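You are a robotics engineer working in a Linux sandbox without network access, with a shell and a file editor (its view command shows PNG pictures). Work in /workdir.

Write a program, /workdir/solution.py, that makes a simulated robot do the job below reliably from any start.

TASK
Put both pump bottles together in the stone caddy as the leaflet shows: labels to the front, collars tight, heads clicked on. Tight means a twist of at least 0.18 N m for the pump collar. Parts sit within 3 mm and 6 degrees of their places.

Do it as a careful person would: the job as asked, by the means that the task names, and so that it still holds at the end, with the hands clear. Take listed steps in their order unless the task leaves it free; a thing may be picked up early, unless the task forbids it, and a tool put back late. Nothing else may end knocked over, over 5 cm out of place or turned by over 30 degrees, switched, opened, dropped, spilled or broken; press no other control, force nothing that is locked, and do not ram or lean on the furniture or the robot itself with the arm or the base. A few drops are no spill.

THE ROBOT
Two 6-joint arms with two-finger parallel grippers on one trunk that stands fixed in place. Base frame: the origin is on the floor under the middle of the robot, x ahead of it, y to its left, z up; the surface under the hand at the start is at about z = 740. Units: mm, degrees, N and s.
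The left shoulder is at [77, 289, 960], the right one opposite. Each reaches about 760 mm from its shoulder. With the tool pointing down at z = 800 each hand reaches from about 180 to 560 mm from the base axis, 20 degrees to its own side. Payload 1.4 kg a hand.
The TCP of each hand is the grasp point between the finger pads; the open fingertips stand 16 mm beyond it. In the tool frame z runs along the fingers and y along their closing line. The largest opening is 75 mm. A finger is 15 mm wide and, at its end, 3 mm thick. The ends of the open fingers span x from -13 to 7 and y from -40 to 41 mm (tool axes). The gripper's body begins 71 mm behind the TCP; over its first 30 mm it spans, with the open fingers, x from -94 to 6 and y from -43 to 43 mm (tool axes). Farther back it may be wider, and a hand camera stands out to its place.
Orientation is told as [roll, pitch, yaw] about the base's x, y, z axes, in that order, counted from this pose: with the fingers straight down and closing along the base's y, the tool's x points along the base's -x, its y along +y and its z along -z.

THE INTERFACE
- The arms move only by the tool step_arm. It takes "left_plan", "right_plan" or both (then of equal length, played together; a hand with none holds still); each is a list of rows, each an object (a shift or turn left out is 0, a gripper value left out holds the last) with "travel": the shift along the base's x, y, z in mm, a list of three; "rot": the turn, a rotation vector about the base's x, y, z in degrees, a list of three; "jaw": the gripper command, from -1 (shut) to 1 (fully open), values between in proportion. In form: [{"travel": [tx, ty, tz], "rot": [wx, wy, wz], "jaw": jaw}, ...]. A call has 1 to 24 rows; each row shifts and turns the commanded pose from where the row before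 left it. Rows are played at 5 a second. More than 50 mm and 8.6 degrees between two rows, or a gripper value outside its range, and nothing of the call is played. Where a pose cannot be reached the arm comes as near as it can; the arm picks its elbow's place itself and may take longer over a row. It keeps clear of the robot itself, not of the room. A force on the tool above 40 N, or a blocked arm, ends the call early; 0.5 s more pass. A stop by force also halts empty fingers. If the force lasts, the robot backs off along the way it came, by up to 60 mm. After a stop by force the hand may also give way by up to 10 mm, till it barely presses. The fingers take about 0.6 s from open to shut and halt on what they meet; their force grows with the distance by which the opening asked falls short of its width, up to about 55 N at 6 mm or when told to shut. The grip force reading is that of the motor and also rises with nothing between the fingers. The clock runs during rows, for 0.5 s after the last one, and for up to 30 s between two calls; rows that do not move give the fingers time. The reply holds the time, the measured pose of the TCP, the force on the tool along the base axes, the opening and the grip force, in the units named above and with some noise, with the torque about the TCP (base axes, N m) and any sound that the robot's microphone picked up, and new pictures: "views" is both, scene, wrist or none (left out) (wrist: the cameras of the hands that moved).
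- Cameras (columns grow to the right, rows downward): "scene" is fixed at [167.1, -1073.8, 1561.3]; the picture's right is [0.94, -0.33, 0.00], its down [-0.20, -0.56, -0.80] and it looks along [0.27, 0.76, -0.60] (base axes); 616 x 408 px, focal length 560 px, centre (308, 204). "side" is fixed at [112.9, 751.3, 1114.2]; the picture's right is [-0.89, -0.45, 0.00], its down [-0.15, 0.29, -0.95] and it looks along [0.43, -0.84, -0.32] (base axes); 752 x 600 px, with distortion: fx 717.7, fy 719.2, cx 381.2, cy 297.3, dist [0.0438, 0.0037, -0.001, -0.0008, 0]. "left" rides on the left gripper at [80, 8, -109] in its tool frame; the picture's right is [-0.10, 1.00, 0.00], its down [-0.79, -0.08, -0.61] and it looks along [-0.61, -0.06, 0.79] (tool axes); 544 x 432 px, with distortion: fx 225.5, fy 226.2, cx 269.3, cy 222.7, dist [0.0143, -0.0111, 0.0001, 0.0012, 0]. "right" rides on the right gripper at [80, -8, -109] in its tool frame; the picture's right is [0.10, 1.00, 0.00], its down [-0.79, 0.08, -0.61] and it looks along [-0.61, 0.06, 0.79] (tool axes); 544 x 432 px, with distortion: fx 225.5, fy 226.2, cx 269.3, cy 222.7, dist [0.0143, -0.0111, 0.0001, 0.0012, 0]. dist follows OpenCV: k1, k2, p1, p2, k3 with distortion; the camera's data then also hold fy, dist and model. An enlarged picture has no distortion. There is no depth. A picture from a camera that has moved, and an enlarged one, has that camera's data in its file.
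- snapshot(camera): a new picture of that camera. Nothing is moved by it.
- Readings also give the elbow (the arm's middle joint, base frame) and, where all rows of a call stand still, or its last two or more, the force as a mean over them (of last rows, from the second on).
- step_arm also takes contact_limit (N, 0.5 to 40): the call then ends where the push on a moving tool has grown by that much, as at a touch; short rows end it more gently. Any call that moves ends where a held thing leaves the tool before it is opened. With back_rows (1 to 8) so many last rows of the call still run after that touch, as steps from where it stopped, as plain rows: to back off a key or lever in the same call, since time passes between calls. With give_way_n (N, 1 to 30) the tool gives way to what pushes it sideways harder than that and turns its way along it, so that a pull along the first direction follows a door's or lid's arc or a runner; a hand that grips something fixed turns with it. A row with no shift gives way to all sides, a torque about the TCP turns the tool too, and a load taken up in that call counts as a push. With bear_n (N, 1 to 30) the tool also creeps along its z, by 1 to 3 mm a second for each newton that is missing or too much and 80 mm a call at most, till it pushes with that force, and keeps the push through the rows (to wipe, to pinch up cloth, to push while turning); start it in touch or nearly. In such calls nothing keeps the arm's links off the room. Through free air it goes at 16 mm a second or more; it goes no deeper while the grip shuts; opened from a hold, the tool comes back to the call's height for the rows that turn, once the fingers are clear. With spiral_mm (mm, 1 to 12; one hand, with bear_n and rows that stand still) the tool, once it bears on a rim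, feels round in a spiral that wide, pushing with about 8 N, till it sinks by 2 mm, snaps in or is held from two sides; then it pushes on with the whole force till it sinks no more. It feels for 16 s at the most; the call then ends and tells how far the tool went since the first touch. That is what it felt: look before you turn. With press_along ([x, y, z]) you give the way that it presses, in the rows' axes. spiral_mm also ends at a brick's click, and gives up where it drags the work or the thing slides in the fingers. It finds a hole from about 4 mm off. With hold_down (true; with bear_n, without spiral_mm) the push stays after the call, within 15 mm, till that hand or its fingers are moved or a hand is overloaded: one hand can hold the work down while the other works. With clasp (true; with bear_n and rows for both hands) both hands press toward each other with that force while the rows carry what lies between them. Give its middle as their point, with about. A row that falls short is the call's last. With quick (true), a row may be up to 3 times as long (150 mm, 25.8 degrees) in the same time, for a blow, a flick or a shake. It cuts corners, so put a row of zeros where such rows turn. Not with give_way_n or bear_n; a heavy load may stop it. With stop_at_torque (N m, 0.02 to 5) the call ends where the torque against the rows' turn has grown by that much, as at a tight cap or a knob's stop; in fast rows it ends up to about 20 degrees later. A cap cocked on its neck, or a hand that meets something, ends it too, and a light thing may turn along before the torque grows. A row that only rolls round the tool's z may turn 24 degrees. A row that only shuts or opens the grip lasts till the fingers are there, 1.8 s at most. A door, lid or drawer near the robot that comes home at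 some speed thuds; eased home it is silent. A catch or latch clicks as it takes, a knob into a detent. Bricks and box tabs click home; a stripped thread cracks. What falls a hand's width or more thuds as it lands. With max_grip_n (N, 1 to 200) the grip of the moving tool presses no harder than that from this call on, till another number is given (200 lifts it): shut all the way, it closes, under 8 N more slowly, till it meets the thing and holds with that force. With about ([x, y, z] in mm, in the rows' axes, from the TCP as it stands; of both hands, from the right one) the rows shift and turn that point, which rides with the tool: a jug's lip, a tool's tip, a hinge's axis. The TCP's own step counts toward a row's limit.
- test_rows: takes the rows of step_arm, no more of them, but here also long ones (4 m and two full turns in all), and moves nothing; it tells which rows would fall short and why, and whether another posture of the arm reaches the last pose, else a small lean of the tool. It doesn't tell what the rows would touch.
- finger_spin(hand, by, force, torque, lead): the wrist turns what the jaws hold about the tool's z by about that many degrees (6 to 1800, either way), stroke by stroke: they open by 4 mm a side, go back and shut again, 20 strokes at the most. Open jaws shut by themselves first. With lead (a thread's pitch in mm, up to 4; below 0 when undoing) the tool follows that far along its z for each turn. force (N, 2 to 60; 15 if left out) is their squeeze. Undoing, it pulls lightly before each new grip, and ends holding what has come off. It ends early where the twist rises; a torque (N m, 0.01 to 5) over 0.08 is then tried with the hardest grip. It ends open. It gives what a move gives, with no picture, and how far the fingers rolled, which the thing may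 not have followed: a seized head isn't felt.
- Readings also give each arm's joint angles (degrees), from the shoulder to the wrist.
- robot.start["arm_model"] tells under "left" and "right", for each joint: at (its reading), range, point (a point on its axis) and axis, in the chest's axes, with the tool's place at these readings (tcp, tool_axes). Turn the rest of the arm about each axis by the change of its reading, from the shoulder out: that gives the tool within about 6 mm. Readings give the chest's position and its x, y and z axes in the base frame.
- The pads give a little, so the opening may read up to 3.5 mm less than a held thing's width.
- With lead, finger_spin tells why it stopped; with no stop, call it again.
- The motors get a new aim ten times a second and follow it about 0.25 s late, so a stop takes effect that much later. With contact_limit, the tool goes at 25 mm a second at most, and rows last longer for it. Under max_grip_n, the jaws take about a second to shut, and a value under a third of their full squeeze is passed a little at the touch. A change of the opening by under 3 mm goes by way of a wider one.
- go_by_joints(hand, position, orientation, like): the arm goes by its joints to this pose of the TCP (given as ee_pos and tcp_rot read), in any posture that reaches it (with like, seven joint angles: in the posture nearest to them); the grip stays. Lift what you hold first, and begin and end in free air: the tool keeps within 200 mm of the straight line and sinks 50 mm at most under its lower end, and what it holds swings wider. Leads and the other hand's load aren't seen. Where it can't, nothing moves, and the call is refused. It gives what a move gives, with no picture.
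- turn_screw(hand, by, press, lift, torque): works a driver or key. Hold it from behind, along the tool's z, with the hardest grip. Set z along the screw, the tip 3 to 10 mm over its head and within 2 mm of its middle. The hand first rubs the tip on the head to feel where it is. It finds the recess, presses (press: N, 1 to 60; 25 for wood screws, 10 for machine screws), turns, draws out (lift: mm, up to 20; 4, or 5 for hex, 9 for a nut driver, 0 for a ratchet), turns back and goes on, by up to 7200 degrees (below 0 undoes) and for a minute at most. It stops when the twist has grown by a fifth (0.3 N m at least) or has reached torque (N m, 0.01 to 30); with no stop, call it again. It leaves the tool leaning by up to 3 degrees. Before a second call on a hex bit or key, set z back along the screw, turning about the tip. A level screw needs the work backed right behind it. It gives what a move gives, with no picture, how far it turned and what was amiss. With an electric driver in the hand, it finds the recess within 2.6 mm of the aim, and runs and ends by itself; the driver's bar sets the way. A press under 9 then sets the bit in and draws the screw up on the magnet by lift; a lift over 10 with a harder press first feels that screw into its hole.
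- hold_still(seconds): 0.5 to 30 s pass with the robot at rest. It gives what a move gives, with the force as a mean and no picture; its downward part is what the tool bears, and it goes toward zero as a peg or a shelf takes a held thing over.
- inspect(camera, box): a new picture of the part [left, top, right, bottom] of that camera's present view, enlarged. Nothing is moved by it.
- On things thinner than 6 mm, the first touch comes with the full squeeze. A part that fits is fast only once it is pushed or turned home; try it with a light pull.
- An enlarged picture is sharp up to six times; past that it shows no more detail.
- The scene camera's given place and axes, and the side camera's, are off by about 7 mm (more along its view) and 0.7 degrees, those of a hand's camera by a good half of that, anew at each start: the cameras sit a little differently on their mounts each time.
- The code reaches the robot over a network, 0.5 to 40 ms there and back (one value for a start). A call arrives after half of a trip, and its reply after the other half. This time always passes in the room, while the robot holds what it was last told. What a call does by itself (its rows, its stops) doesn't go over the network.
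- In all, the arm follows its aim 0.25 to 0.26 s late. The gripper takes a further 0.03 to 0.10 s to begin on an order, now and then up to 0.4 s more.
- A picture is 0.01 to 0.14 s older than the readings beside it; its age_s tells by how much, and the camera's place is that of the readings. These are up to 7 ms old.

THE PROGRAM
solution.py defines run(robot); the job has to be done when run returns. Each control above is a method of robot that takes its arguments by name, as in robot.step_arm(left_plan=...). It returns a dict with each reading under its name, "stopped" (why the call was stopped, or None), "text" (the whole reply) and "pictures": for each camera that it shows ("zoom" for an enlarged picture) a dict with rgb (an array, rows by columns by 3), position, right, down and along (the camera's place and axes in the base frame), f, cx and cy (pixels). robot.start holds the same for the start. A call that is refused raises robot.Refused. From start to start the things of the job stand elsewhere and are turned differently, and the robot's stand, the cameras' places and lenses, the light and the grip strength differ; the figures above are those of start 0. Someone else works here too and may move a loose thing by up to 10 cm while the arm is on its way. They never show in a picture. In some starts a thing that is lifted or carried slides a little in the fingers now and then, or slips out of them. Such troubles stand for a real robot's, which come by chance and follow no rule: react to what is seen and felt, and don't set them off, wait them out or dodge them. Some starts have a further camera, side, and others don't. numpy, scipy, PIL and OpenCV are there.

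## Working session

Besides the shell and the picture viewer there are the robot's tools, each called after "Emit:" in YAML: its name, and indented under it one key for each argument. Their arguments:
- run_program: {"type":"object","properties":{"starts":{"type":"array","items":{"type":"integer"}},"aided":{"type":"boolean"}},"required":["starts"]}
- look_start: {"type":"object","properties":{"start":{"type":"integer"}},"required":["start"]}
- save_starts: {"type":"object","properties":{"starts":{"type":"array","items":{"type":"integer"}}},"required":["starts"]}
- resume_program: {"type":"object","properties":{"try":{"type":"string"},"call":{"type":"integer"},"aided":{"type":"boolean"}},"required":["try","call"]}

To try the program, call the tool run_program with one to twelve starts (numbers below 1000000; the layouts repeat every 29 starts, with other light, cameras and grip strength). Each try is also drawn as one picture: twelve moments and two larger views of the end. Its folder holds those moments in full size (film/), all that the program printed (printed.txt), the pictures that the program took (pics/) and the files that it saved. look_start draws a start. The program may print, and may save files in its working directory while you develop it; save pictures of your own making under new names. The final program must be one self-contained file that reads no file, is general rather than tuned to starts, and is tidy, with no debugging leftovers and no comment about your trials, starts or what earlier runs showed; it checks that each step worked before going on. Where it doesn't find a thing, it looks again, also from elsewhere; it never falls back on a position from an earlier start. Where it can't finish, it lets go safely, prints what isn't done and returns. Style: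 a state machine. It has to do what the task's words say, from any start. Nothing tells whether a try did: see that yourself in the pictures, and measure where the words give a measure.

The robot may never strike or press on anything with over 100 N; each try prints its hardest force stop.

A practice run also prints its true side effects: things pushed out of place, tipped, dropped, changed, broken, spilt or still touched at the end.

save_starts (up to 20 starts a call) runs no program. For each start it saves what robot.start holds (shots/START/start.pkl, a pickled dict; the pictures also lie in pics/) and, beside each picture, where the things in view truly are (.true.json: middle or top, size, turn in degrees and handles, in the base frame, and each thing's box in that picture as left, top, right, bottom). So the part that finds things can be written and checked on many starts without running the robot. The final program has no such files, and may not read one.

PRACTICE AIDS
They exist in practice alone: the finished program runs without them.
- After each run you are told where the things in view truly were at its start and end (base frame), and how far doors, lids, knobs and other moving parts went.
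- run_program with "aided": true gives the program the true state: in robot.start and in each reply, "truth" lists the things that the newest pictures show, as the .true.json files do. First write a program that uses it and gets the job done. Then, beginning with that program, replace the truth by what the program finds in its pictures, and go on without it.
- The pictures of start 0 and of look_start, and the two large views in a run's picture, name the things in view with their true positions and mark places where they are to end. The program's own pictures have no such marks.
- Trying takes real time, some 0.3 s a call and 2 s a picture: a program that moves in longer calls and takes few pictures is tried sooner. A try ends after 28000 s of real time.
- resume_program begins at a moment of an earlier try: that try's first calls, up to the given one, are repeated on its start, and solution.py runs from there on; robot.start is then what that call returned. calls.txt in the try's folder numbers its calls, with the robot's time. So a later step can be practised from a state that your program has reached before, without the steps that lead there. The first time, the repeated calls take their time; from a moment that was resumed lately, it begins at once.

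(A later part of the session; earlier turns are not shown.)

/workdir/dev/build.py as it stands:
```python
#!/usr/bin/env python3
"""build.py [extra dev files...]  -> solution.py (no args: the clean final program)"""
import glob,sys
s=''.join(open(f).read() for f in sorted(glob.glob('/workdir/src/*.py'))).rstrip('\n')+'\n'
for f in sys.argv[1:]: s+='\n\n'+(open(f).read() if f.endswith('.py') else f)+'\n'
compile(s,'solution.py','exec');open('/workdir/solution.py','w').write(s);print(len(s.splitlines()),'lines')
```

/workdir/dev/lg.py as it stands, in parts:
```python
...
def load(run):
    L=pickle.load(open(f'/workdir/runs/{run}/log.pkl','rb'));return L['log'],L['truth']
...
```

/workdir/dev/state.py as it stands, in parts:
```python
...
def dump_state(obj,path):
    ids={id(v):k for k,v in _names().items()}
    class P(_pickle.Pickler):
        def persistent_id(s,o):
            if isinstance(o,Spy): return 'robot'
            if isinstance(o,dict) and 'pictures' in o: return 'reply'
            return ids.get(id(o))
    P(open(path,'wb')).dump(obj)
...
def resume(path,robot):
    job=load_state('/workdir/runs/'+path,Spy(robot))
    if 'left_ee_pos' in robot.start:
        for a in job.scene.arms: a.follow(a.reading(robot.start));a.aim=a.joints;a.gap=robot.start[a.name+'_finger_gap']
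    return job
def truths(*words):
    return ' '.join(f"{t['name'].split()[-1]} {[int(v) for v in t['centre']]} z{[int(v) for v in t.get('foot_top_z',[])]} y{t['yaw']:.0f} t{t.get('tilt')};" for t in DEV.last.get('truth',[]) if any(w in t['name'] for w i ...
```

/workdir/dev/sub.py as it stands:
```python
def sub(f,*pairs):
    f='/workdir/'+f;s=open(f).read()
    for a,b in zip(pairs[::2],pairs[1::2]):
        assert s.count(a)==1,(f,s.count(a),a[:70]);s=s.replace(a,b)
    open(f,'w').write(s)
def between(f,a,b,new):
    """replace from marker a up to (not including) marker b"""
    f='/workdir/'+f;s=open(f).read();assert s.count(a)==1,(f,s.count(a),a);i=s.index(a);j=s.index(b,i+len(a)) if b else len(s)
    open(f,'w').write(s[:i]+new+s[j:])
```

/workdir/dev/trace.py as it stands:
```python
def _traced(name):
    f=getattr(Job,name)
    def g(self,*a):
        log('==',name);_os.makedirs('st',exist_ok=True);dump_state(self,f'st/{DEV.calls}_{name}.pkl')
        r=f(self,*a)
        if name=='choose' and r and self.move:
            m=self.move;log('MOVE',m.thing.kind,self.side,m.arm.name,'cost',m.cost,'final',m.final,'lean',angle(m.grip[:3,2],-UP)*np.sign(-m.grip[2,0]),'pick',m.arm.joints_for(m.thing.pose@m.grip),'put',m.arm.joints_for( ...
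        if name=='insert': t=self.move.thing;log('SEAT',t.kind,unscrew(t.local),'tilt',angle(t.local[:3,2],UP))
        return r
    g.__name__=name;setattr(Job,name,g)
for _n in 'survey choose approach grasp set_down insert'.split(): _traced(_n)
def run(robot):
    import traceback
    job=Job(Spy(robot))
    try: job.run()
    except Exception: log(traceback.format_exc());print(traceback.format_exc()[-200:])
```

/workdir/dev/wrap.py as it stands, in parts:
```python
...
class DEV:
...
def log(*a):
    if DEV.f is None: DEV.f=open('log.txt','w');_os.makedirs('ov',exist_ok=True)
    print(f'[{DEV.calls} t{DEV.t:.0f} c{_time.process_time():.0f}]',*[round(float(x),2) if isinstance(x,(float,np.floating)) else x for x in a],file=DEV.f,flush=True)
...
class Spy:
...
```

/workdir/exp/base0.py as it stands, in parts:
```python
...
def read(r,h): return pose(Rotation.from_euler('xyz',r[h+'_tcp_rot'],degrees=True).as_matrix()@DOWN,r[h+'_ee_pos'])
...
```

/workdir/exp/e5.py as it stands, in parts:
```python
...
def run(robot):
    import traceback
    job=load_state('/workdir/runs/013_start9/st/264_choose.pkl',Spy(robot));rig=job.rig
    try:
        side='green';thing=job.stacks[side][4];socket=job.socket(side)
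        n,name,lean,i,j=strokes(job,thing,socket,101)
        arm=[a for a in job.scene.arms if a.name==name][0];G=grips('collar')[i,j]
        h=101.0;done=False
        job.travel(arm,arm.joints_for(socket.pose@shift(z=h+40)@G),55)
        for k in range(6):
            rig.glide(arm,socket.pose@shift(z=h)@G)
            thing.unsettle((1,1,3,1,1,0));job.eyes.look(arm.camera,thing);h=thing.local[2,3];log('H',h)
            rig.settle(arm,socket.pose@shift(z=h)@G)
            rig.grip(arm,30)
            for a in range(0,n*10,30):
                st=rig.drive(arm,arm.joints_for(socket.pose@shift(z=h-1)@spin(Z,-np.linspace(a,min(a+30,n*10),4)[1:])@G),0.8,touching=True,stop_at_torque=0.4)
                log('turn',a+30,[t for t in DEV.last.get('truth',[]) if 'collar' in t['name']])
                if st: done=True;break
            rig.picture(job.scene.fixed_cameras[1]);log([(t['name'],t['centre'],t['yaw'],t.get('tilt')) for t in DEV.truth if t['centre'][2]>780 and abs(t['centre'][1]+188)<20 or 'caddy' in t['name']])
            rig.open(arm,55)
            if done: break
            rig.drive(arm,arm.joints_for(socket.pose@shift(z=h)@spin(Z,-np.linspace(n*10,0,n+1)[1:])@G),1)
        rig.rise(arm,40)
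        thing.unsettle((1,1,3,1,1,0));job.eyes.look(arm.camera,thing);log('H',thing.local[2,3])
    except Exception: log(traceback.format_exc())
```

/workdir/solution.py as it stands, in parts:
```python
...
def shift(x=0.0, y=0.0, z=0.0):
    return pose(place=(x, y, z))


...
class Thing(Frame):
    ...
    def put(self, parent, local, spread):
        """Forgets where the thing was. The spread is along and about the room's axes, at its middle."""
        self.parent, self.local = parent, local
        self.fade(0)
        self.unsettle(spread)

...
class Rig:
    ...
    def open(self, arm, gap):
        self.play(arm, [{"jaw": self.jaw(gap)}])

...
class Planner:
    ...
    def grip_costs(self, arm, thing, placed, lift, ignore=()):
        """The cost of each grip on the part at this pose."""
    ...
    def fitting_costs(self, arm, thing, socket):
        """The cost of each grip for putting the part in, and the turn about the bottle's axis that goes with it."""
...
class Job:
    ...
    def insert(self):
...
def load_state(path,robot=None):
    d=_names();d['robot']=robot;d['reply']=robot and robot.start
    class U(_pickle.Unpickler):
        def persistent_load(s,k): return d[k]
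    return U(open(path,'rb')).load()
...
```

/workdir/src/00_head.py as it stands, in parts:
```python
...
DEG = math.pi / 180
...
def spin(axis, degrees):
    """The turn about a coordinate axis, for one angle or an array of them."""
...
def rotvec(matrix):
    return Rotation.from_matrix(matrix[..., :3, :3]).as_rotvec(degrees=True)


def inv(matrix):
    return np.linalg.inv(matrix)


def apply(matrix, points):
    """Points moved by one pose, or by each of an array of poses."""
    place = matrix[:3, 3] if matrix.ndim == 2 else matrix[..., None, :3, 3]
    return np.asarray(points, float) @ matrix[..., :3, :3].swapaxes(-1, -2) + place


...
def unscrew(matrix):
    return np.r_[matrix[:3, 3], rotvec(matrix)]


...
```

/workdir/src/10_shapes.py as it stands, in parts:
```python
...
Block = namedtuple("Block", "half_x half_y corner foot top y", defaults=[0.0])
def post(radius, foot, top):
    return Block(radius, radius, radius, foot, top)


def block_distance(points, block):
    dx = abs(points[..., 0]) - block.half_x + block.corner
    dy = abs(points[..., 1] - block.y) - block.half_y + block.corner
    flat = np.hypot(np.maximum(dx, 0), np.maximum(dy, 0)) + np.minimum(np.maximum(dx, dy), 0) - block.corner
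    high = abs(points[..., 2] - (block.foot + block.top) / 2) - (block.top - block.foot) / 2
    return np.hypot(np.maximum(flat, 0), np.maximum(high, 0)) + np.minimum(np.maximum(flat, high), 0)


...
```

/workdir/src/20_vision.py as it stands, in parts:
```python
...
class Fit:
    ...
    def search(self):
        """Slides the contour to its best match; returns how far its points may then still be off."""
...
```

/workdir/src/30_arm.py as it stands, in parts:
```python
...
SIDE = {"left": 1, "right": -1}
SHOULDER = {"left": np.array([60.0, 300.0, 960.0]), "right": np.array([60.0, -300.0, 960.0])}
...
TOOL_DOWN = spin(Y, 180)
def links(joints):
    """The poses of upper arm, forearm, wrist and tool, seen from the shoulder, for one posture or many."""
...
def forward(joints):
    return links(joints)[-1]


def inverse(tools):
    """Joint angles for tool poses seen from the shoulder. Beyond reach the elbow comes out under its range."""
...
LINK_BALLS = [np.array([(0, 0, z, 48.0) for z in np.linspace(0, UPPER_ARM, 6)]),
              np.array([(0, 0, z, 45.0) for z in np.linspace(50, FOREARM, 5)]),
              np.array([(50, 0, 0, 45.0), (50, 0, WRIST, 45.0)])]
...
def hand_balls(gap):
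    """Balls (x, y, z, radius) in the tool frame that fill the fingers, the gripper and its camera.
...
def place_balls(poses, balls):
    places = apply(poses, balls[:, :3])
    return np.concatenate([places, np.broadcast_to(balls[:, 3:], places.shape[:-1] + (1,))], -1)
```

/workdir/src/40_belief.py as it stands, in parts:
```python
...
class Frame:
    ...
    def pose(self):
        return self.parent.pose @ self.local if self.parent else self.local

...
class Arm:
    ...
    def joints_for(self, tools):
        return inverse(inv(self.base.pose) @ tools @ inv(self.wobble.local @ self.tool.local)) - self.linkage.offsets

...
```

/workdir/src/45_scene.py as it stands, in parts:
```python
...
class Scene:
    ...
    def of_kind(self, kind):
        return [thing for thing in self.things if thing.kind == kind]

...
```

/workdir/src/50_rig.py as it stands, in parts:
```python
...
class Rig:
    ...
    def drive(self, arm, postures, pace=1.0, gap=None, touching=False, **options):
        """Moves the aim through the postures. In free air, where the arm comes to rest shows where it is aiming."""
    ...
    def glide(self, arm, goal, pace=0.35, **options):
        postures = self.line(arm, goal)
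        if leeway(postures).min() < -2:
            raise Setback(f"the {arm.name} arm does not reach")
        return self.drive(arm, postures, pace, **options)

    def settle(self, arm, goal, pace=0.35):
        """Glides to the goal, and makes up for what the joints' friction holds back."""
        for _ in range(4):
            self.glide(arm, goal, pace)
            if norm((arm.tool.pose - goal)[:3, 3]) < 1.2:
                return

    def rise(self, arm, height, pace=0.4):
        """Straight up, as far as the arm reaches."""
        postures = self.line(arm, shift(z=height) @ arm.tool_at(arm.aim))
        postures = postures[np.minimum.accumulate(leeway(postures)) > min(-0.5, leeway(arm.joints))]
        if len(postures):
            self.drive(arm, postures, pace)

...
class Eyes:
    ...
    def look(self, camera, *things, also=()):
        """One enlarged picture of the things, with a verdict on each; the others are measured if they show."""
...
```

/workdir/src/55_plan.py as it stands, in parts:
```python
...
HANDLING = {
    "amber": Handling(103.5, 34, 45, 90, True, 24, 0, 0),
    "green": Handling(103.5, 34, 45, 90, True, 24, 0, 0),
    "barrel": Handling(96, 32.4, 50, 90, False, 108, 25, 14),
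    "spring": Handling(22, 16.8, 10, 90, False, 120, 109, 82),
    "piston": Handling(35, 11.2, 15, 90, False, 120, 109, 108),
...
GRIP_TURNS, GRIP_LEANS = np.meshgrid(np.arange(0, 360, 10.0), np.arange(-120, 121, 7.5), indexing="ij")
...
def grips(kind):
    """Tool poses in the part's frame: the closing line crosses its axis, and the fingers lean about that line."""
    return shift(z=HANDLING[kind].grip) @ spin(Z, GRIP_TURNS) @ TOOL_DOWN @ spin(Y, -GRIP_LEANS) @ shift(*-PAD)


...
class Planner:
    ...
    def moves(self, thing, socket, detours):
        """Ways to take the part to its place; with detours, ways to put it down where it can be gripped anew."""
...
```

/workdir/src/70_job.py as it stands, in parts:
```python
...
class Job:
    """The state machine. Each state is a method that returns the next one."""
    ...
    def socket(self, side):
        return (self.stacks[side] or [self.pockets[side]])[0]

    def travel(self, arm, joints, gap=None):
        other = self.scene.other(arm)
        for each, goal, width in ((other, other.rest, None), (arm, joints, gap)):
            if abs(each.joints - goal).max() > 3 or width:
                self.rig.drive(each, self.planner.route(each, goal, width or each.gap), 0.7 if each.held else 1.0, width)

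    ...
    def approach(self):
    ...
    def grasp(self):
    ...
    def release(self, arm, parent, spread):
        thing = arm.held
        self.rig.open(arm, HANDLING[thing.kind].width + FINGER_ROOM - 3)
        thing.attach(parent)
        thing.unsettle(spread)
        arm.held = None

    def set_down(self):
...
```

```bash
cd /workdir && W=200 dev/L 015_start9 | grep -v " fit " | sed -E 's/T \[[^]]*\]//; s/^\[([0-9]+) t[0-9]+ c[0-9]+\]/\1/' 
```

```text
0 Traceback (most recent call last):
 File "solution.py", line 1428, in run
 job.side=side;job.move=min([m for t in job.scene.of_kind('head') for m in job.planner.moves(t,socket.pose,False)],key=lambda m:m.cost)
 ~~~^^^^^^^^^^^^^^^^^^^^^^^^^^^^^^^^^^^^^^^^^^^^^^^^^^^^^^^^^^^^^^^^^^^^^^^^^^^^^^^^^^^^^^^^^^^^^^^^^^^^^^^^^^^^
ValueError: min() iterable argument is empty
```

```bash
cd /workdir && export PYTHONPATH=/workdir/dev && python - <<'EOF'
from sub import *
between('exp/e6.py',"        job.side=side;job.move","        arm,thing=m.arm","""        job.side=side
        while True:
            job.move=min([m for t in job.scene.of_kind('head') for m in job.planner.moves(t,socket.pose,True)],key=lambda m:m.cost)
            m=job.move;log(m.cost,m.final,m.arm.name,m.arm.joints_for(m.thing.pose@m.grip),m.arm.joints_for(m.goal@m.grip),m.goal[:3,3])
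            job.approach();job.grasp()
            if m.final: break
            job.set_down()
""")
EOF
python dev/build.py dev/wrap.py dev/state.py dev/aid.py dev/trace.py exp/e6.py
```

```text
1454 lines
```

Emit:
resume_program:
  try: "014_start9"
  call: 359
  aided: true

```text
start 9: the program ran to its end; ended at 374 s after 0 calls; force stops 0; side effects: none; picture: runs/016_start9/film.png
truly, at the start (base frame, mm): stone caddy middle [514.0, -137.0, 756.0], turned -94.0 degrees; hand wash bottle middle [650.0, 68.0, 794.0], turned -49.0 degrees; pump barrel middle [505.0, -426.0, 752.0], turned -121.0 degrees; pump spring middle [363.0, -125.0, 753.0], turned 5.0 degrees; pump piston middle [628.0, -188.0, 764.0], turned -141.0 degrees; dish soap bottle middle [555.0, 156.0, 794.0], turned -70.0 degrees; pump barrel middle [369.0, -391.0, 751.0], turned 18.0 degrees; pump spring middle [599.0, -109.0, 753.0], turned -177.0 degrees; pump piston middle [412.0, -158.0, 764.0], turned -42.0 degrees; pump collar middle [401.0, 7.0, 755.0], turned -54.0 degrees; pump head middle [474.0, 189.0, 752.0], turned -157.0 degrees; pump collar middle [440.0, 105.0, 755.0], turned -50.0 degrees; pump head middle [579.0, 287.0, 752.0], turned -84.0 degrees; pump stand middle [622.0, -365.0, 778.0], turned -90.0 degrees
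truly, at the end (base frame, mm): stone caddy middle [514.0, -137.0, 756.0], turned -94.0 degrees; hand wash bottle middle [517.0, -84.0, 802.0], turned -94.0 degrees; pump piston middle [517.0, -84.0, 880.0], turned 165.0 degrees; dish soap bottle middle [511.0, -188.0, 802.0], turned -94.0 degrees; pump piston middle [511.0, -188.0, 880.0], turned 7.0 degrees; pump collar middle [511.0, -188.0, 858.0], turned -49.0 degrees; pump head middle [474.0, 189.0, 752.0], turned -157.0 degrees; pump collar middle [517.0, -84.0, 864.0], turned -115.0 degrees; pump head middle [579.0, 287.0, 752.0], turned -84.0 degrees; pump stand middle [622.0, -365.0, 778.0], turned -90.0 degrees; leaflet middle [830.0, -130.0, 873.0], turned -95.0 degrees
```

```bash
cd /workdir && W=200 dev/L 016_start9 | grep -v " fit " | sed -E 's/T \[[^]]*\]//; s/^\[([0-9]+) t[0-9]+ c([0-9]+)\]/\1/' 
```

```text
0 Traceback (most recent call last):
 File "solution.py", line 1430, in run
 job.move=min([m for t in job.scene.of_kind('head') for m in job.planner.moves(t,socket.pose,True)],key=lambda m:m.cost)
 ~~~^^^^^^^^^^^^^^^^^^^^^^^^^^^^^^^^^^^^^^^^^^^^^^^^^^^^^^^^^^^^^^^^^^^^^^^^^^^^^^^^^^^^^^^^^^^^^^^^^^^^^^^^^^^
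ValueError: min() iterable argument is empty
```

```bash
cd /workdir && cat dev/lib.py; cat > tmp/t.py <<'EOF'
import sys;sys.path.insert(0,'dev')
exec(open('solution.py').read())
job=load_state('runs/013_start9/st/264_choose.pkl')
socket=job.socket('green');job.stacks['green'][4].put(socket,shift(z=96),(.3,.3,.3,.3,.3,0))
for t in job.scene.of_kind('head'):
    print(t.known,t.middle)
    for a in job.scene.arms:
        print(a.name,job.planner.grip_costs(a,t,t.pose,40).min(),job.planner.fitting_costs(a,t,socket.pose)[0].min())
EOF
python tmp/t.py
```

```text
import glob as _g
for _f in sorted(_g.glob('/workdir/src/*.py')): exec(compile(open(_f).read(),_f,'exec'))
np.set_printoptions(precision=2,suppress=True,linewidth=200)
True [474.  189.  752.5]
left inf inf
right inf inf
True [579.  287.  752.5]
left inf inf
right inf inf
```

```bash
cd /workdir && export PYTHONPATH=/workdir/dev && python - <<'EOF'
from sub import *
sub('src/55_plan.py',"spin(Z, GRIP_TURNS) @ TOOL_DOWN","spin(Z, GRIP_TURNS + 90) @ TOOL_DOWN")
EOF
python dev/build.py dev/wrap.py dev/state.py dev/aid.py dev/trace.py exp/e6.py; python tmp/t.py
```

```text
1454 linesTraceback (most recent call last):
  File "/workdir/tmp/t.py", line 2, in <module>
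    exec(open('solution.py').read())
    ~~~~^^^^^^^^^^^^^^^^^^^^^^^^^^^^
  File "<string>", line 15, in <module>
ModuleNotFoundError: No module named 'cv2'
```

Emit:
resume_program:
  try: "014_start9"
  call: 359
  aided: true

```text
start 9: the program ran to its end; ended at 437 s after 61 calls; force stops 0; side effects: none; picture: runs/017_start9/film.png
truly, at the start (base frame, mm): stone caddy middle [514.0, -137.0, 756.0], turned -94.0 degrees; hand wash bottle middle [650.0, 68.0, 794.0], turned -49.0 degrees; pump barrel middle [505.0, -426.0, 752.0], turned -121.0 degrees; pump spring middle [363.0, -125.0, 753.0], turned 5.0 degrees; pump piston middle [628.0, -188.0, 764.0], turned -141.0 degrees; dish soap bottle middle [555.0, 156.0, 794.0], turned -70.0 degrees; pump barrel middle [369.0, -391.0, 751.0], turned 18.0 degrees; pump spring middle [599.0, -109.0, 753.0], turned -177.0 degrees; pump piston middle [412.0, -158.0, 764.0], turned -42.0 degrees; pump collar middle [401.0, 7.0, 755.0], turned -54.0 degrees; pump head middle [474.0, 189.0, 752.0], turned -157.0 degrees; pump collar middle [440.0, 105.0, 755.0], turned -50.0 degrees; pump head middle [579.0, 287.0, 752.0], turned -84.0 degrees; pump stand middle [622.0, -365.0, 778.0], turned -90.0 degrees
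truly, at the end (base frame, mm): stone caddy middle [514.0, -137.0, 756.0], turned -94.0 degrees; hand wash bottle middle [517.0, -84.0, 802.0], turned -94.0 degrees; pump piston middle [517.0, -84.0, 880.0], turned 165.0 degrees; dish soap bottle middle [510.0, -188.0, 802.0], turned -94.0 degrees; pump piston middle [511.0, -188.0, 880.0], turned 8.0 degrees; pump collar middle [510.0, -188.0, 858.0], turned -49.0 degrees; pump head middle [474.0, 189.0, 752.0], turned -157.0 degrees; pump collar middle [517.0, -84.0, 864.0], turned -115.0 degrees; pump head middle [499.0, -187.0, 909.0], turned -93.0 degrees; pump stand middle [622.0, -365.0, 778.0], turned -90.0 degrees; leaflet middle [830.0, -130.0, 873.0], turned -95.0 degrees
```

```bash
cd /workdir && W=200 dev/L 017_start9 | grep -v " fit " | sed -E 's/T \[[^]]*\]//; s/^\[([0-9]+) t[0-9]+ c([0-9]+)\]/\1/' 
```

```text
0 5.69 False left [ -0.9 44. 106.5 -18.9 2.5 1.3] [-60. 31.7 126.6 -10.3 -35.6 -47.6] [330.4 1.1 740. ]
0 == approach
1 right 22 rows [-276.1 -141.7 97.5] -> [ 232.3 -331.9 1002.7] F [1.7 0.2 0.8]  gap 54.4 0.0 
2 left 11 rows [ 354.2 -43.4 -190.1] -> [585.5 286.3 814.7] F [-5. 0.8 1.4]  gap 47.7 0.2 
3 head at [578. 287.4 752.5] tilt 0.0 yaw -83.4 TRUE d=[-1. 0.4 0.5] tilt 0 yaw -84.0
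4 left 2 rows [ -2.2 0.1 -11.8] -> [584.9 286.2 803. ] F [1.9 0. 0.8]  gap 47.7 0.0 
5 left 3 rows [ -0.1 -0.2 -30.2] -> [585.3 287.1 773.8] F [-0.9 0.2 1.6]  gap 47.7 0.0 
6 head at [577.7 287.9 752.5] tilt 0.1 yaw -83.3 TRUE d=[-1.3 0.9 0.5] tilt 0 yaw -84.0
7 left 1 rows [-0.7 1.2 -0.2] -> [584.1 287.4 772.8] F [ 1.1 -0.1 -0.1]  gap 47.7 0.1 
7 == grasp
8 left 1 rows [0 0 0] {'max_grip_n': 30} -> [584.4 286.6 773.2] F [-2.4 -0.9 -0.2]  gap 32.8 28.5 
9 left 4 rows [-0.5 0.2 40. ] -> [582.5 288. 810.6] F [ 0. -0.3 -1. ]  gap 32.8 28.1 
10 head at [575.7 288.1 790.7] tilt 0.7 yaw -83.2 TRUE d=[-1.3 1.1 0.7] tilt 0 yaw -84.0
10 == set_down
11 left 15 rows [-262.7 -298.3 -3.4] -> [322.6 -10.2 807. ] F [ 1.4 -1.5 -1.1]  gap 32.8 28.1 left hand out of reach, approached as far as the arm can: row 15 (row 15: t
12 left 4 rows [ -0.6 -1.2 -34.2] -> [324. -11.2 773.9] F [-1.3 1.7 2.5]  gap 32.8 28.0 
13 head at [322.8 0.3 756.9] tilt 0.2 yaw -83.9 TRUE d=[-2.2 -3.7 3.9] tilt 1 yaw -85.0
14 left 3 rows [-1.5 -0.2 -5.6] -> [325.7 -13.6 772.9] F [-1.2 -0.5 6.1]  gap 32.8 28.3 
15 left 1 rows [0 0 0] -> [324.2 -12.2 770.4] F [-0.3 0.8 2. ]  gap 44.9 0.1 
16 left 4 rows [-0.3 0.7 40.1] -> [323.2 -11.2 782.1] F [-0.6 0.5 -1.8]  gap 44.9 0.1 left hand out of reach, approached as far as the arm can: row 2 (row 2: the arm woul
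17 head at [324. -1.7 752.6] tilt 0.0 yaw -83.6 TRUE d=[-4. -3.7 0.6] tilt 0 yaw -84.0
17 1.88 True right [ 52.7 32.7 116.7 7.5 19.4 44.4] [ 15.7 38.5 104.9 7.2 8.7 19.2] [ 509.9 -188.1 749.4]
17 == approach
18 left 13 rows [-88.1 342.6 203.3] -> [232.3 331.7 985.1] F [2.5 0. 1.9]  gap 44.9 0.0 
19 right 11 rows [ 93. 337.1 -194.1] -> [327.2 6.7 807.7] F [-0.6 -3.2 1. ]  gap 48.4 0.1 
20 head at [326.4 0.5 752.6] tilt 0.0 yaw -84.0 TRUE d=[-1.6 -1.5 0.6] tilt 0 yaw -84.0
21 right 2 rows [ 2.9 2.7 -9.6] -> [330. 8.2 800. ] F [0.3 1. 0.7]  gap 48.4 0.1 
22 right 3 rows [ -0.3 0.8 -30.7] -> [329. 9.3 768.8] F [-0.2 0.2 1.6]  gap 48.4 0.1 
23 head at [326.4 0.9 752.5] tilt 0.0 yaw -84.1 TRUE d=[-1.6 -1.1 0.5] tilt 0 yaw -84.0
24 right 1 rows [ 0.1 1. -1.1] -> [328.5 9.2 766.8] F [-0.3 -1.7 0.7]  gap 48.4 0.1 
25 right 1 rows [0.4 0.5 0.3] -> [329.5 10.8 767.4] F [ 1.8 0.3 -2.5]  gap 48.4 0.0 
25 == grasp
26 right 1 rows [0 0 0] {'max_grip_n': 30} -> [330.7 10.6 767.9] F [1.3 2. 0.2]  gap 32.8 26.8 
27 right 4 rows [ 0.3 -0.7 40.1] -> [329.9 9. 805.8] F [-0.2 -0.5 -2.6]  gap 32.8 28.1 
28 head at [325.3 -0.3 791.2] tilt 0.4 yaw -84.1 TRUE d=[-1.7 -1.3 1.2] tilt 0 yaw -84.0
29 left 1 rows [ 0.9 -0.4 6.8] -> [233.7 332.1 991.8] F [-1.8 -0.2 -0.9]  gap 44.9 0.1 
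30 right 13 rows [ 178.3 -195.5 144. ] -> [ 505.5 -185.4 953.5] F [-2.2 -1. -1.1]  gap 32.8 27.8 
31 piston at [ 510.4 -187.9 880.8] tilt 0.3 yaw 5.2 TRUE d=[-0.6 0.1 0.8] tilt 0 yaw 7.0
31 head at [ 497.5 -187.4 940.2] tilt 0.4 yaw -94.5 TRUE d=[-0.5 -0.4 1.2] tilt 0 yaw -95.0
32 right 2 rows [ 0.9 0.4 -12.8] -> [ 507.8 -185.6 940.4] F [-3.3 -0.9 -0.1]  gap 32.8 28.0 
33 piston at [ 510.4 -187.9 880.8] tilt 0.3 yaw 5.3 TRUE d=[-0.6 0.1 0.8] tilt 0 yaw 7.0
33 head at [ 499.8 -186.9 927.1] tilt 0.3 yaw -94.6 TRUE d=[-1.2 0.1 1.1] tilt 0 yaw -95.0
34 piston at [ 510.5 -187.8 880.8] tilt 0.3 yaw 5.1 TRUE d=[-0.5 0.2 0.8] tilt 0 yaw 7.0
34 head at [ 500.6 -186.9 926.9] tilt 0.3 yaw -94.6 TRUE d=[-0.4 0.1 0.9] tilt 0 yaw -95.0
35 piston at [ 510.5 -187.8 880.8] tilt 0.3 yaw 4.9 TRUE d=[-0.5 0.2 0.8] tilt 0 yaw 7.0
35 head at [ 500.6 -186.8 927. ] tilt 0.3 yaw -94.6 TRUE d=[-0.4 0.2 1. ] tilt 0 yaw -95.0
36 right 1 rows [-0.5 -0.4 -4.4] -> [ 507.4 -185.6 936.8] F [0.8 0.3 0.6]  gap 32.8 28.0 
37 right 1 rows [ 0. -0.1 -0.6] -> [ 507.9 -185.7 936.1] F [-1.5 -1. -0.1]  gap 32.8 28.2 
38 right 3 rows [-0.2 -0.1 -3.3] -> [ 508.4 -185.6 933. ] F [ 0. -0.6 0.1]  gap 32.8 28.0 
38 H 156 is [ -0.1 0.8 156.8] piston [517, -84, 880] z[856, 904] y165 t0; piston [511, -188, 880] z[856, 904] y7 t0; head [501, -187, 918] z[906, 931] y-95 t0;
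39 right 2 rows [-0. -0. -2.] -> [ 508.9 -185.7 930.1] F [-2.7 -1.4 0.5]  gap 32.8 27.6 
39 H 154 is [ -0. 1.3 153.9] piston [517, -84, 880] z[856, 904] y165 t0; piston [511, -188, 880] z[856, 904] y7 t1; head [501, -187, 916] z[903, 928] y-94 t0;
40 right 2 rows [-0. -0. -2.] -> [ 509.5 -186.1 928.6] F [0.9 1.1 2.7]  gap 32.8 27.6 
40 H 152 is [ 0.3 2. 152.3] piston [517, -84, 880] z[856, 904] y165 t0; piston [512, -187, 880] z[856, 904] y7 t2; head [502, -186, 914] z[902, 927] y-94 t0;
41 right 2 rows [-0. -0. -2.] -> [ 510.6 -185.5 926.9] F [1.5 0.3 4.7]  gap 32.8 27.2 
41 H 150 is [ -0.5 3.3 150.6] piston [517, -84, 880] z[856, 904] y165 t0; piston [513, -187, 880] z[856, 905] y7 t2; head [503, -186, 913] z[900, 925] y-94 t1;
42 right 2 rows [-0. -0. -2.] -> [ 510.9 -185.6 926.4] F [ 0.4 -0.7 4.9]  gap 32.8 27.8 
42 H 148 is [ -0.4 3.6 150.1] piston [517, -84, 880] z[856, 904] y165 t0; piston [513, -187, 880] z[856, 905] y7 t3; head [504, -186, 912] z[899, 925] y-94 t1;
43 right 2 rows [-0. 0. -2.] -> [ 511.6 -185.3 925.5] F [-1.9 0.1 5.6]  gap 32.8 27.3 
43 H 146 is [ -0.7 4.4 149.2] piston [517, -84, 880] z[856, 904] y165 t0; piston [514, -187, 880] z[856, 905] y7 t3; head [505, -186, 912] z[899, 925] y-94 t1;
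44 right 2 rows [-0. 0. -2.] -> [ 512.8 -185.4 924.9] F [-1.8 -0.5 7.4]  gap 32.8 26.9 
44 H 144 is [ -0.8 5.7 148.6] piston [517, -84, 880] z[856, 904] y165 t0; piston [516, -187, 880] z[856, 905] y7 t4; head [506, -186, 912] z[898, 925] y-95 t1;
45 right 2 rows [-0. 0. -2.] -> [ 513.8 -185.3 924.8] F [-1.5 -1.2 8.7]  gap 32.8 27.4 
45 H 142 is [ -0.9 6.9 148.5] piston [517, -84, 880] z[856, 904] y165 t0; piston [517, -187, 880] z[856, 905] y7 t4; head [507, -186, 911] z[898, 925] y-95 t2;
46 right 2 rows [-0. 0. -2.] -> [ 516. -184.9 924.1] F [-1.7 -0.8 10.3]  gap 32.8 27.7 
46 H 140 is [ -1.5 9.3 147.8] piston [517, -84, 880] z[856, 904] y165 t0; piston [519, -188, 881] z[856, 906] y7 t6; head [510, -186, 911] z[897, 925] y-95 t2;
47 right 2 rows [-0. -0. -2.] -> [ 518.7 -185.7 923.6] F [ 0.2 0.3 12.4]  gap 32.8 27.5 
47 H 138 is [ -1. 12.4 147.3] piston [517, -84, 880] z[856, 904] y165 t0; piston [521, -188, 881] z[856, 906] y7 t7; head [513, -187, 911] z[897, 925] y-95 t3;
48 right 2 rows [-0. -0. -2.] -> [ 520.1 -185.9 923.6] F [-0.5 -1. 13.1]  gap 32.8 27.8 
48 H 136 is [ -1. 14. 147.2] piston [517, -84, 880] z[856, 904] y165 t0; piston [523, -188, 881] z[856, 906] y7 t8; head [514, -187, 911] z[896, 925] y-95 t4;
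49 right 2 rows [-0. 0. -2.] -> [ 521.2 -185.9 923.4] F [-3.1 -0.7 14.2]  gap 32.8 27.4 
49 H 134 is [ -1. 15.2 147. ] piston [517, -84, 880] z[856, 904] y165 t0; piston [524, -188, 881] z[856, 906] y7 t8; head [515, -187, 911] z[896, 925] y-95 t4;
50 right 2 rows [-0. 0. -2.] -> [ 522.4 -186.1 922.7] F [-2.4 -0.6 16.1]  gap 32.8 27.7 
50 H 132 is [ -0.9 16.5 146.4] piston [517, -84, 880] z[856, 904] y165 t0; piston [525, -188, 881] z[856, 906] y7 t9; head [517, -187, 910] z[896, 925] y-95 t4;
51 right 2 rows [-0. 0. -2.] -> [ 522.9 -185.5 922.5] F [-2.2 -1.1 16. ]  gap 32.8 27.6 
51 H 130 is [ -1.6 17. 146.2] piston [517, -84, 880] z[856, 904] y165 t0; piston [526, -188, 881] z[856, 907] y7 t10; head [518, -187, 910] z[896, 925] y-95 t4;
52 right 2 rows [-0. 0. -2.] -> [ 524.3 -185.5 921.9] F [-3.1 -0.3 19.7]  gap 32.8 27.8 
52 H 128 is [ -1.7 18.6 145.5] piston [517, -84, 880] z[856, 904] y165 t0; piston [527, -188, 881] z[856, 907] y7 t11; head [519, -187, 910] z[895, 925] y-95 t5;
53 right 2 rows [-0. 0. -2.] -> [ 526.1 -185.1 921.1] F [-4.7 -1.2 19.6]  gap 32.8 27.5 
53 H 126 is [ -2.3 20.6 144.8] piston [517, -84, 880] z[856, 904] y165 t0; piston [528, -188, 881] z[856, 907] y7 t12; head [521, -187, 910] z[896, 924] y-95 t3;
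54 head at [ 519.6 -186.4 906.4] tilt 4.8 yaw -94.3 TRUE d=[-1.4 0.6 -3.6] tilt 3 yaw -95.0
57 right 1 rows [0 0 0] -> [ 511.5 -185.4 903.9] F [-1.6 -0.1 0.9]  gap 44.7 0.1 
58 right 4 rows [-0.1 -0.3 40. ] -> [ 509.4 -185.7 938.8] F [ 0. 0. -1.1]  gap 44.7 0.1 
61 H [ -0.5 4.3 127.6 0.9 -0.2 0.2] piston [517, -84, 880] z[856, 904] y165 t0; piston [511, -188, 880] z[856, 904] y8 t0; head [499, -187, 909] z[894, 924] y-93 t6;
```

View /workdir/runs/017_start9/film.png

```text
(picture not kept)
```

```bash
cd /workdir && cat > exp/e7.py <<'EOF'
def run(robot):
    import traceback,pickle
    job=Job(Spy(robot));rig=job.rig;rng=np.random.default_rng(1);out=[]
    try:
        for a in job.scene.arms: rig.drive(a,[a.rest])
        for a in job.scene.arms:
            s=SIDE[a.name];n=0
            while n<450:
                q=rng.uniform([-85,-10,25,-85,-80,-116],[50,100,170,86,80,116]);q[0]*=s
                T=a.shoulder@forward(q)
                if not(T[0,3]>220 and 745<T[2,3]<1100 and T[2,2]<0.3 and T[1,3]*s>-250): continue
                if T[0,3]>450 and rng.random()<.6: continue
                n+=1;S=forward(a.aim);E=forward(q)
                tools=forward(np.linspace(a.aim,q,7));tr=np.diff(tools[:,:3,3],axis=0);tu=rotvec(tools[1:]@inv(tools[:-1]))
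                r=robot.test_rows(**{a.name+'_plan':[{'travel':x.tolist(),'rot':y.tolist()} for x,y in zip(tr,tu)]})
                out.append((a.name,q,r['text']))
                if n<4: log(q,{k:v for k,v in r.items() if k!='pictures'})
        pickle.dump(out,open('o.pkl','wb'))
    except Exception: log(traceback.format_exc())
EOF
python dev/build.py dev/wrap.py dev/state.py dev/aid.py dev/trace.py exp/e7.py
```

```text
1441 lines
```

Emit:
run_program:
  starts: [9]

```text
start 9: the program ran to its end; ended at 39 s after 902 calls; force stops 0; side effects: none; picture: runs/018_start9/film.png
truly, at the start (base frame, mm): stone caddy middle [514.0, -137.0, 756.0], turned -94.0 degrees; hand wash bottle middle [650.0, 68.0, 794.0], turned -49.0 degrees; pump barrel middle [505.0, -426.0, 752.0], turned -121.0 degrees; pump spring middle [363.0, -125.0, 753.0], turned 5.0 degrees; pump piston middle [628.0, -188.0, 764.0], turned -141.0 degrees; dish soap bottle middle [555.0, 156.0, 794.0], turned -70.0 degrees; pump barrel middle [369.0, -391.0, 751.0], turned 18.0 degrees; pump spring middle [599.0, -109.0, 753.0], turned -177.0 degrees; pump piston middle [412.0, -158.0, 764.0], turned -42.0 degrees; pump collar middle [401.0, 7.0, 755.0], turned -54.0 degrees; pump head middle [474.0, 189.0, 752.0], turned -157.0 degrees; pump collar middle [440.0, 105.0, 755.0], turned -50.0 degrees; pump head middle [579.0, 287.0, 752.0], turned -84.0 degrees; pump stand middle [622.0, -365.0, 778.0], turned -90.0 degrees
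truly, at the end (base frame, mm): stone caddy middle [514.0, -137.0, 756.0], turned -94.0 degrees; hand wash bottle middle [650.0, 68.0, 794.0], turned -49.0 degrees; pump barrel middle [505.0, -426.0, 752.0], turned -121.0 degrees; pump spring middle [363.0, -125.0, 753.0], turned 5.0 degrees; pump piston middle [628.0, -188.0, 764.0], turned -141.0 degrees; dish soap bottle middle [555.0, 156.0, 794.0], turned -70.0 degrees; pump barrel middle [369.0, -391.0, 751.0], turned 18.0 degrees; pump spring middle [599.0, -109.0, 753.0], turned -177.0 degrees; pump piston middle [412.0, -158.0, 764.0], turned -42.0 degrees; pump collar middle [401.0, 7.0, 755.0], turned -54.0 degrees; pump head middle [474.0, 189.0, 752.0], turned -157.0 degrees; pump collar middle [440.0, 105.0, 755.0], turned -50.0 degrees; pump head middle [579.0, 287.0, 752.0], turned -84.0 degrees; pump stand middle [622.0, -365.0, 778.0], turned -90.0 degrees
```

```bash
cd /workdir && W=500 dev/L 018_start9 | tail -4; python - <<'EOF'
import pickle,re,collections
o=pickle.load(open('/workdir/runs/018_start9/o.pkl','rb'))
c=collections.Counter(re.sub(r'-?[\d.]+','N',t)[:230] for _,_,t in o)
for k,v in c.most_common(8): print(v,k)
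EOF
```

```text
[2 t3 c0] [ -5. 18.6 146.8 2.1 1.7 58.7] {'stopped': None, 'text': 'every row is in reach', 'every row is in reach': ''}
[2 t3 c1] [-41. 2.5 121.1 22.4 16.2 64.6] {'stopped': None, 'text': 'every row is in reach', 'every row is in reach': ''}
[2 t3 c1] [ 74. 44.8 113.4 -16.2 53.5 50. ] {'stopped': None, 'text': 'every row is in reach', 'every row is in reach': ''}
[2 t3 c1] [ 9.9 87.4 72.2 -83.8 -53.8 62.3] {'stopped': None, 'text': 'every row is in reach', 'every row is in reach': ''}
828 every row is in reach
21 left hand would fall short: row N (row N: the arm would meet the robot's body; short by N mm and N degrees; no clear posture reaches the last pose from here; it does with the tool turned by [N, N, N] degrees about the base axes)
17 right hand would fall short: row N (row N: the arm would meet the robot's body; short by N mm and N degrees; no clear posture reaches the last pose from here; it does with the tool turned by [N, N, N] degrees about the base axes)
5 left hand would fall short: row N, N (row N: the arm would meet the robot's body; short by N mm and N degrees; no clear posture reaches the last pose from here)
4 left hand would fall short: row N, N (row N: the arm would meet the robot's body; short by N mm and N degrees; no clear posture reaches the last pose from here; it does with the tool turned by [N, N, N] degrees about the base axes
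4 right hand would fall short: row N, N (row N: the arm would meet the robot's body; short by N mm and N degrees; no clear posture reaches the last pose from here)
4 right hand would fall short: row N, N (row N: the arm would meet the robot's body; short by N mm and N degrees; no clear posture reaches the last pose from here; it does with the tool turned by [N, N, N] degrees about the base axe
3 left hand would fall short: row N, N, N (row N: the arm would meet the robot's body; short by N mm and N degrees; no clear posture reaches the last pose from here)
```

```bash
cd /workdir && cat > tmp/t.py <<'EOF'
from dev.lib import *
import pickle,re
o=pickle.load(open('/workdir/runs/018_start9/o.pkl','rb'))
R=[]
for n,q,t in o:
    s=SIDE[n];L=links(q);S=shift(*SHOULDER[n])
    B=np.vstack([place_balls(S@L[3],hand_balls(75))]+[place_balls(S@l,b) for l,b in list(zip(L,LINK_BALLS))[1:]]);B[:,1]*=s
    m=re.search(r'short: row ([\d, ]+)',t);bad=bool(m and '6' in m[1] and 'body' in t)
    nh=len(hand_balls(75));H=B[:nh];i=np.argmin(H[:,0]-H[:,3])
    R.append((bad,q*[s,1,1,1,s,s],H[i],B))
R.sort(key=lambda r:-(r[2][0]-r[2][3]))
print(sum(r[0] for r in R))
for r in [r for r in R if r[0]][::2]: print(r[1].round(),r[2].round())
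EOF
python tmp/t.py
```

```text
69
[-67.  64. 120. -84.   2.  53.] [ 175. -166.  778.   11.]
[ 12.  -6. 160. -10. -67. -22.] [180. 353. 849.  23.]
[ 32.   1. 163. -33.   4.  12.] [176. 407. 828.  23.]
[-58.  38. 159. -67. -55.  36.] [180. 112. 867.  34.]
[-55.  54. 110.  78. -18.  99.] [155. 168. 864.  11.]
[-75.  56.  91.   2. -58.  78.] [ 178. -147.  871.   34.]
[ 41.  39. 124.  74.  23. -62.] [146. 399. 865.  11.]
[-55.  60. 160. -82. -57.  56.] [168. 150. 810.  34.]
[-37.  36. 129.  46. -54. -63.] [155. 189. 821.  23.]
[-72.  40. 125.   7. -53.  19.] [160.  -8. 868.  34.]
[-21.  55. 154.   1. -68. 101.] [133. 366. 773.  11.]
[-68.  55. 151. -85. -48.  50.] [155.  70. 828.  34.]
[-77.  38. 108.  -4. -67. -55.] [ 152. -105.  940.   34.]
[-64.  30. 154.  -9. -67.  86.] [150. 120. 866.  34.]
[ 47.  17. 170. -40.  74. -10.] [134. 302. 844.  23.]
[  3.  -6. 149.  30.  19.   8.] [133. 299. 928.  23.]
[-78.  56. 108.  -7. -79.   4.] [140. -86. 823.  34.]
[-46.  23. 136.  65. -68. -82.] [125. 223. 861.  23.]
[-81.  54.  69.  46. -79. -90.] [ 135. -180.  956.   34.]
[-60.  61. 152. -11. -62.  68.] [133. 177. 780.  34.]
[-72.   4. 159. -28.  -7. 115.] [113.  44. 892.  21.]
[-60.  53. 149.  50. -76.  55.] [123. 192. 847.  34.]
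[-63.   1. 169.   0. -46.  80.] [123. 178. 919.  34.]
[-78.  11. 140.   3. -48.  79.] [120.  34. 964.  34.]
[ 47.  80. 145.  75.  74. -25.] [118. 360. 827.  34.]
[ -58.   20.  170.  -58.  -19. -100.] [104.  25. 860.  23.]
[-75.  54. 133.  71. -76. -47.] [ 98. 242. 909.  23.]
[-80.   5. 142.  19. -46.  45.] [105.  58. 979.  34.]
[-82.  40. 123.  53. -79.  68.] [102.  28. 885.  34.]
[-83.   8. 132.   9. -72. -52.] [ 100.    6. 1006.   34.]
[ -76.   26.  112.   72.  -53. -105.] [ 83.  31. 863.  23.]
[-72.  -8. 137.  66. -58. -36.] [ 77. 232. 976.  23.]
[-77.  -4. 168.  36. -64.  38.] [ 83. 203. 934.  34.]
[-80.  80. 141.   8. -76.  46.] [ 80. 193. 735.  34.]
[-80.  85. 140.  55. -72. 112.] [ 75. 223. 779.  34.]
```

```bash
cd /workdir && cat >> tmp/t.py <<'EOF'
print('----')
q=np.array([-60, 31.7, 126.6, -10.3, -35.6, -47.6]);S=shift(*SHOULDER['left'])
q=inverse(shift(z=30)@forward(q));L=links(q);print(q,[(S@l)[:3,3].round() for l in L], apply(S@L[3],[[88,0,-120],[-44,0,-166]]).round())
B0=np.vstack([place_balls(S@L[3],hand_balls(75))]+[place_balls(S@l,b) for l,b in list(zip(L,LINK_BALLS))[1:]])
from scipy.optimize import differential_evolution as de
A=np.array([r[3] for r in R]+[B0]*5);bad=np.array([r[0] for r in R]+[True]*5);A=A[:,A[0,:,3]>10]
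def d(p):
    P=A[...,:3]
    a=block_distance(P,Block(p[0],p[1],0,0,p[2]));b=block_distance(P,Block(p[3],p[4],0,0,p[5]));c=block_distance(P-[60,300,0],post(p[6],0,1000))
    return (np.minimum(np.minimum(a,b),c)-A[...,3]).min(1)
def f(p): 
    x=d(p)*np.where(bad,1,-1);return np.log1p(np.exp(np.clip(x/4,-30,8))).sum()
r=de(f,[(100,220),(300,600),(750,950),(0,250),(10,300),(850,1300),(20,120)],maxiter=25,popsize=8,seed=0,polish=False);print(r.x,r.fun)
D=d(r.x);print(np.sort(D[bad])[::-1][:14].round(),np.sort(D[~bad])[:10].round(),D[-1])
EOF
python tmp/t.py | sed -n '/----/,$p'; sed -n 1,12p runs/017_start9/log.txt | cut -c1-150 | head -4
```

```text
----
[-60.    26.2  125.65  -3.85 -35.6  -47.6 ] [array([ 70., 283., 960.]), array([ 128.,  182., 1197.]), array([ 213.,   36., 1009.]), array([321., -12., 800.])] [[174.  -2. 819.]
 [232.   2. 946.]]
[151.23 422.93 832.93 153.78 118.78 852.36  49.66] 57.02971775776912
[13. 11.  9.  8.  2.  2.  1.  0. -1. -1. -1. -3. -3. -3.] [-40. -23. -16. -15. -10.  -9.  -6.  -2.  -1.  -1.] -2.9861887058898873
[0 t0 c2] 5.69 False left [ -0.9  44.  106.5 -18.9   2.5   1.3] [-60.   31.7 126.6 -10.3 -35.6 -47.6] [330.4   1.1 740. ]
[0 t0 c2] == approach
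[1 t381 c2]     right 22 rows [-276.1 -141.7   97.5]  -> [ 232.3 -331.9 1002.7] F [1.7 0.2 0.8] T [0.0, 0.03, 0.04] gap 54.4 0.0  right joints allow a
[2 t384 c2]     left 11 rows [ 354.2  -43.4 -190.1]  -> [585.5 286.3 814.7] F [-5.   0.8  1.4] T [-0.03, 0.03, 0.05] gap 47.7 0.2  left joints allow a
```

```bash
cd /workdir && cat > exp/e8.py <<'EOF'
def jac(q):
    T=forward(q);S=forward(q+0.01*np.eye(6))
    return np.c_[(S[:,:3,3]-T[:3,3])/1000/(0.01*DEG),rotvec(S@inv(T))/0.01].T
def run(robot):
    import traceback,pickle
    job=resume('017_start9/st/25_grasp.pkl',robot);rig=job.rig;D=[]
    try:
        socket=job.socket('green');stack=job.stacks['green'];m=job.move
        HANDLING['head']=HANDLING['head']._replace(force=55)
        job.grasp()
        arm,thing=m.arm,m.thing;host=stack[3]
        def at(h):
            o=apply(inv(socket.pose)@host.pose,[0,0,48]);return socket.pose@shift(*o[:2],h)@inv(thing.local)
        job.travel(arm,arm.joints_for(at(175)))
        job.eyes.look(arm.camera,host,thing)
        rig.glide(arm,at(163))
        for c in [arm.camera]+job.scene.fixed_cameras: job.eyes.look(c,host,thing)
        rig.settle(arm,at(159))
        rig.glide(arm,at(152),0.06,touching=True)
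        dump_state(job,f'st/{DEV.calls}_press.pkl')
        K=np.array([80,80,80,10,10,10.]);k=np.array([1,1,1,1,1,1.])
        for F in range(2,40,2):
            h=(inv(socket.pose)@thing.pose)[2,3];q=arm.joints_for(at(h))
            foot=apply(forward(q)@thing.local,[0,0,10])-forward(q)[:3,3];f=np.array([0,0,-F])
            st=rig.drive(arm,[q+np.degrees(jac(q).T@np.r_[f,np.cross(foot/1000,f)]/K)],0.06,touching=True)
            r=rig.reply;tau=-jac(arm.joints).T@np.r_[r['right_contact_force'],r['right_ft_torque']];D.append((arm.aim-arm.joints,tau))
            log('F',F,'is',unscrew(inv(socket.pose)@thing.pose),'dq',arm.aim-arm.joints,'tau',tau,truths('head','piston','dish').split(';',0)[0].replace('piston [517, -84, 880] z[856, 904] y165 t0;',''),rig.reply.get('heard'))
            if st or rig.reply.get('heard'): break
        D=np.array(D);log('K',[np.polyfit(np.radians(D[:,0,i]),D[:,1,i],1)[0].round(1) for i in range(6)])
        h=(inv(socket.pose)@thing.pose)[2,3];rig.drive(arm,[arm.joints_for(at(h))],0.2,touching=True)
        job.release(arm,socket,(1,1,5,1,1,2))
        rig.rise(arm,40)
        for c in [arm.camera]+job.scene.fixed_cameras: job.eyes.look(c,thing)
        log('H',unscrew(thing.local),truths('head','piston'))
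    except Exception: log(traceback.format_exc())
EOF
python dev/build.py dev/wrap.py dev/state.py dev/aid.py dev/trace.py exp/e8.py
```

```text
1457 lines
```

Emit:
resume_program:
  try: "017_start9"
  call: 384
  aided: true

```text
start 9: the program ran to its end; ended at 428 s after 22 calls; force stops 0; side effects: none; picture: runs/019_start9/film.png
truly, at the start (base frame, mm): stone caddy middle [514.0, -137.0, 756.0], turned -94.0 degrees; hand wash bottle middle [650.0, 68.0, 794.0], turned -49.0 degrees; pump barrel middle [505.0, -426.0, 752.0], turned -121.0 degrees; pump spring middle [363.0, -125.0, 753.0], turned 5.0 degrees; pump piston middle [628.0, -188.0, 764.0], turned -141.0 degrees; dish soap bottle middle [555.0, 156.0, 794.0], turned -70.0 degrees; pump barrel middle [369.0, -391.0, 751.0], turned 18.0 degrees; pump spring middle [599.0, -109.0, 753.0], turned -177.0 degrees; pump piston middle [412.0, -158.0, 764.0], turned -42.0 degrees; pump collar middle [401.0, 7.0, 755.0], turned -54.0 degrees; pump head middle [474.0, 189.0, 752.0], turned -157.0 degrees; pump collar middle [440.0, 105.0, 755.0], turned -50.0 degrees; pump head middle [579.0, 287.0, 752.0], turned -84.0 degrees; pump stand middle [622.0, -365.0, 778.0], turned -90.0 degrees
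truly, at the end (base frame, mm): stone caddy middle [514.0, -137.0, 756.0], turned -94.0 degrees; hand wash bottle middle [517.0, -84.0, 802.0], turned -94.0 degrees; pump piston middle [517.0, -84.0, 880.0], turned 165.0 degrees; dish soap bottle middle [511.0, -188.0, 802.0], turned -94.0 degrees; pump piston middle [511.0, -188.0, 880.0], turned 7.0 degrees; pump collar middle [511.0, -188.0, 858.0], turned -49.0 degrees; pump head middle [474.0, 189.0, 752.0], turned -157.0 degrees; pump collar middle [517.0, -84.0, 864.0], turned -115.0 degrees; pump head middle [501.0, -187.0, 906.0], turned -95.0 degrees; pump stand middle [622.0, -365.0, 778.0], turned -90.0 degrees; leaflet middle [830.0, -130.0, 873.0], turned -95.0 degrees
```

```bash
cd /workdir && W=260 dev/L 019_start9 | grep -E "\] (F|K|H) |rows|Error|File" | sed -E 's/T \[[^]]*\]//; s/^\[([0-9]+) t[0-9]+ c([0-9]+)\]/\1/; s/right.*-> \[[^]]*\]//' | tail -48
```

```text
1  F [ 0.2 -0.6 0.5]  gap 32.4 56.8 
2  F [-0.3 0.2 -0.8]  gap 32.4 56.7 
4 left 1 rows [ 2.4 -1.3 17. ] -> [ 235.6 331.8 1002.5] F [-2.5 -1.2 -2.8]  gap 44.6 0.0 
5  F [-5.6 -2.6 -1.4]  gap 32.4 57.6 
7  F [3.3 1.8 1.4]  gap 32.4 56.8 
11  F [1.1 0.4 0.9]  gap 32.4 57.0 
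12  F [-0.2 1.7 0.1]  gap 32.4 56.8 
13  F [-1.8 -0.8 -0.8]  gap 32.4 56.8 
14  F [5. 1.5 3. ]  gap 32.4 56.7 
15  F [2.2 1.1 8.6]  gap 32.4 56.9 
15 F 2 is [ 0.4 1.6 147.7 0.2 -0.1 -0. ] dq [ 0. 0.2 -0. 2.1 -0.2 0.1] tau [-0.2 3.8 3.4 1.2 -0. -0.1] bottle [511, -188, 802] z[748, 856] y-94 t0; piston [512, -188, 880] z[855, 904] y7 t2; head [502, -188, 911] z[898, 923] y-94 t0; None
16  F [-2.8 -1. 11.4]  gap 32.4 57.1 | heard: snap
16 F 4 is [ -0.2 0.5 141.1 -0.1 -0.4 -0. ] dq [-0.2 0.6 0.5 2.9 -0.6 -0. ] tau [ 0.1 4.9 2.9 0.2 -0.2 0.1] bottle [511, -188, 802] z[748, 856] y-94 t0; piston [512, -188, 880] z[855, 904] y7 t1; head [502, -188, 905] z[893, 918] y-94 t0; snap
16 K [np.float64(-78.6), np.float64(167.0), np.float64(-63.7), np.float64(-70.7), np.float64(20.4), np.float64(-83.0)]
17  F [-3.8 -2. 3.4]  gap 32.4 57.3 
18  F [ 0.1 -0.2 1. ]  gap 44.4 0.0 
19  F [ 0.7 -0.8 -2. ]  gap 44.4 0.0 
22 H [ 0.6 0.6 144.6 1. -0.1 -0.6] piston [517, -84, 880] z[856, 904] y165 t0; piston [511, -188, 880] z[856, 904] y7 t0; head [501, -187, 906] z[892, 919] y-95 t1;
```

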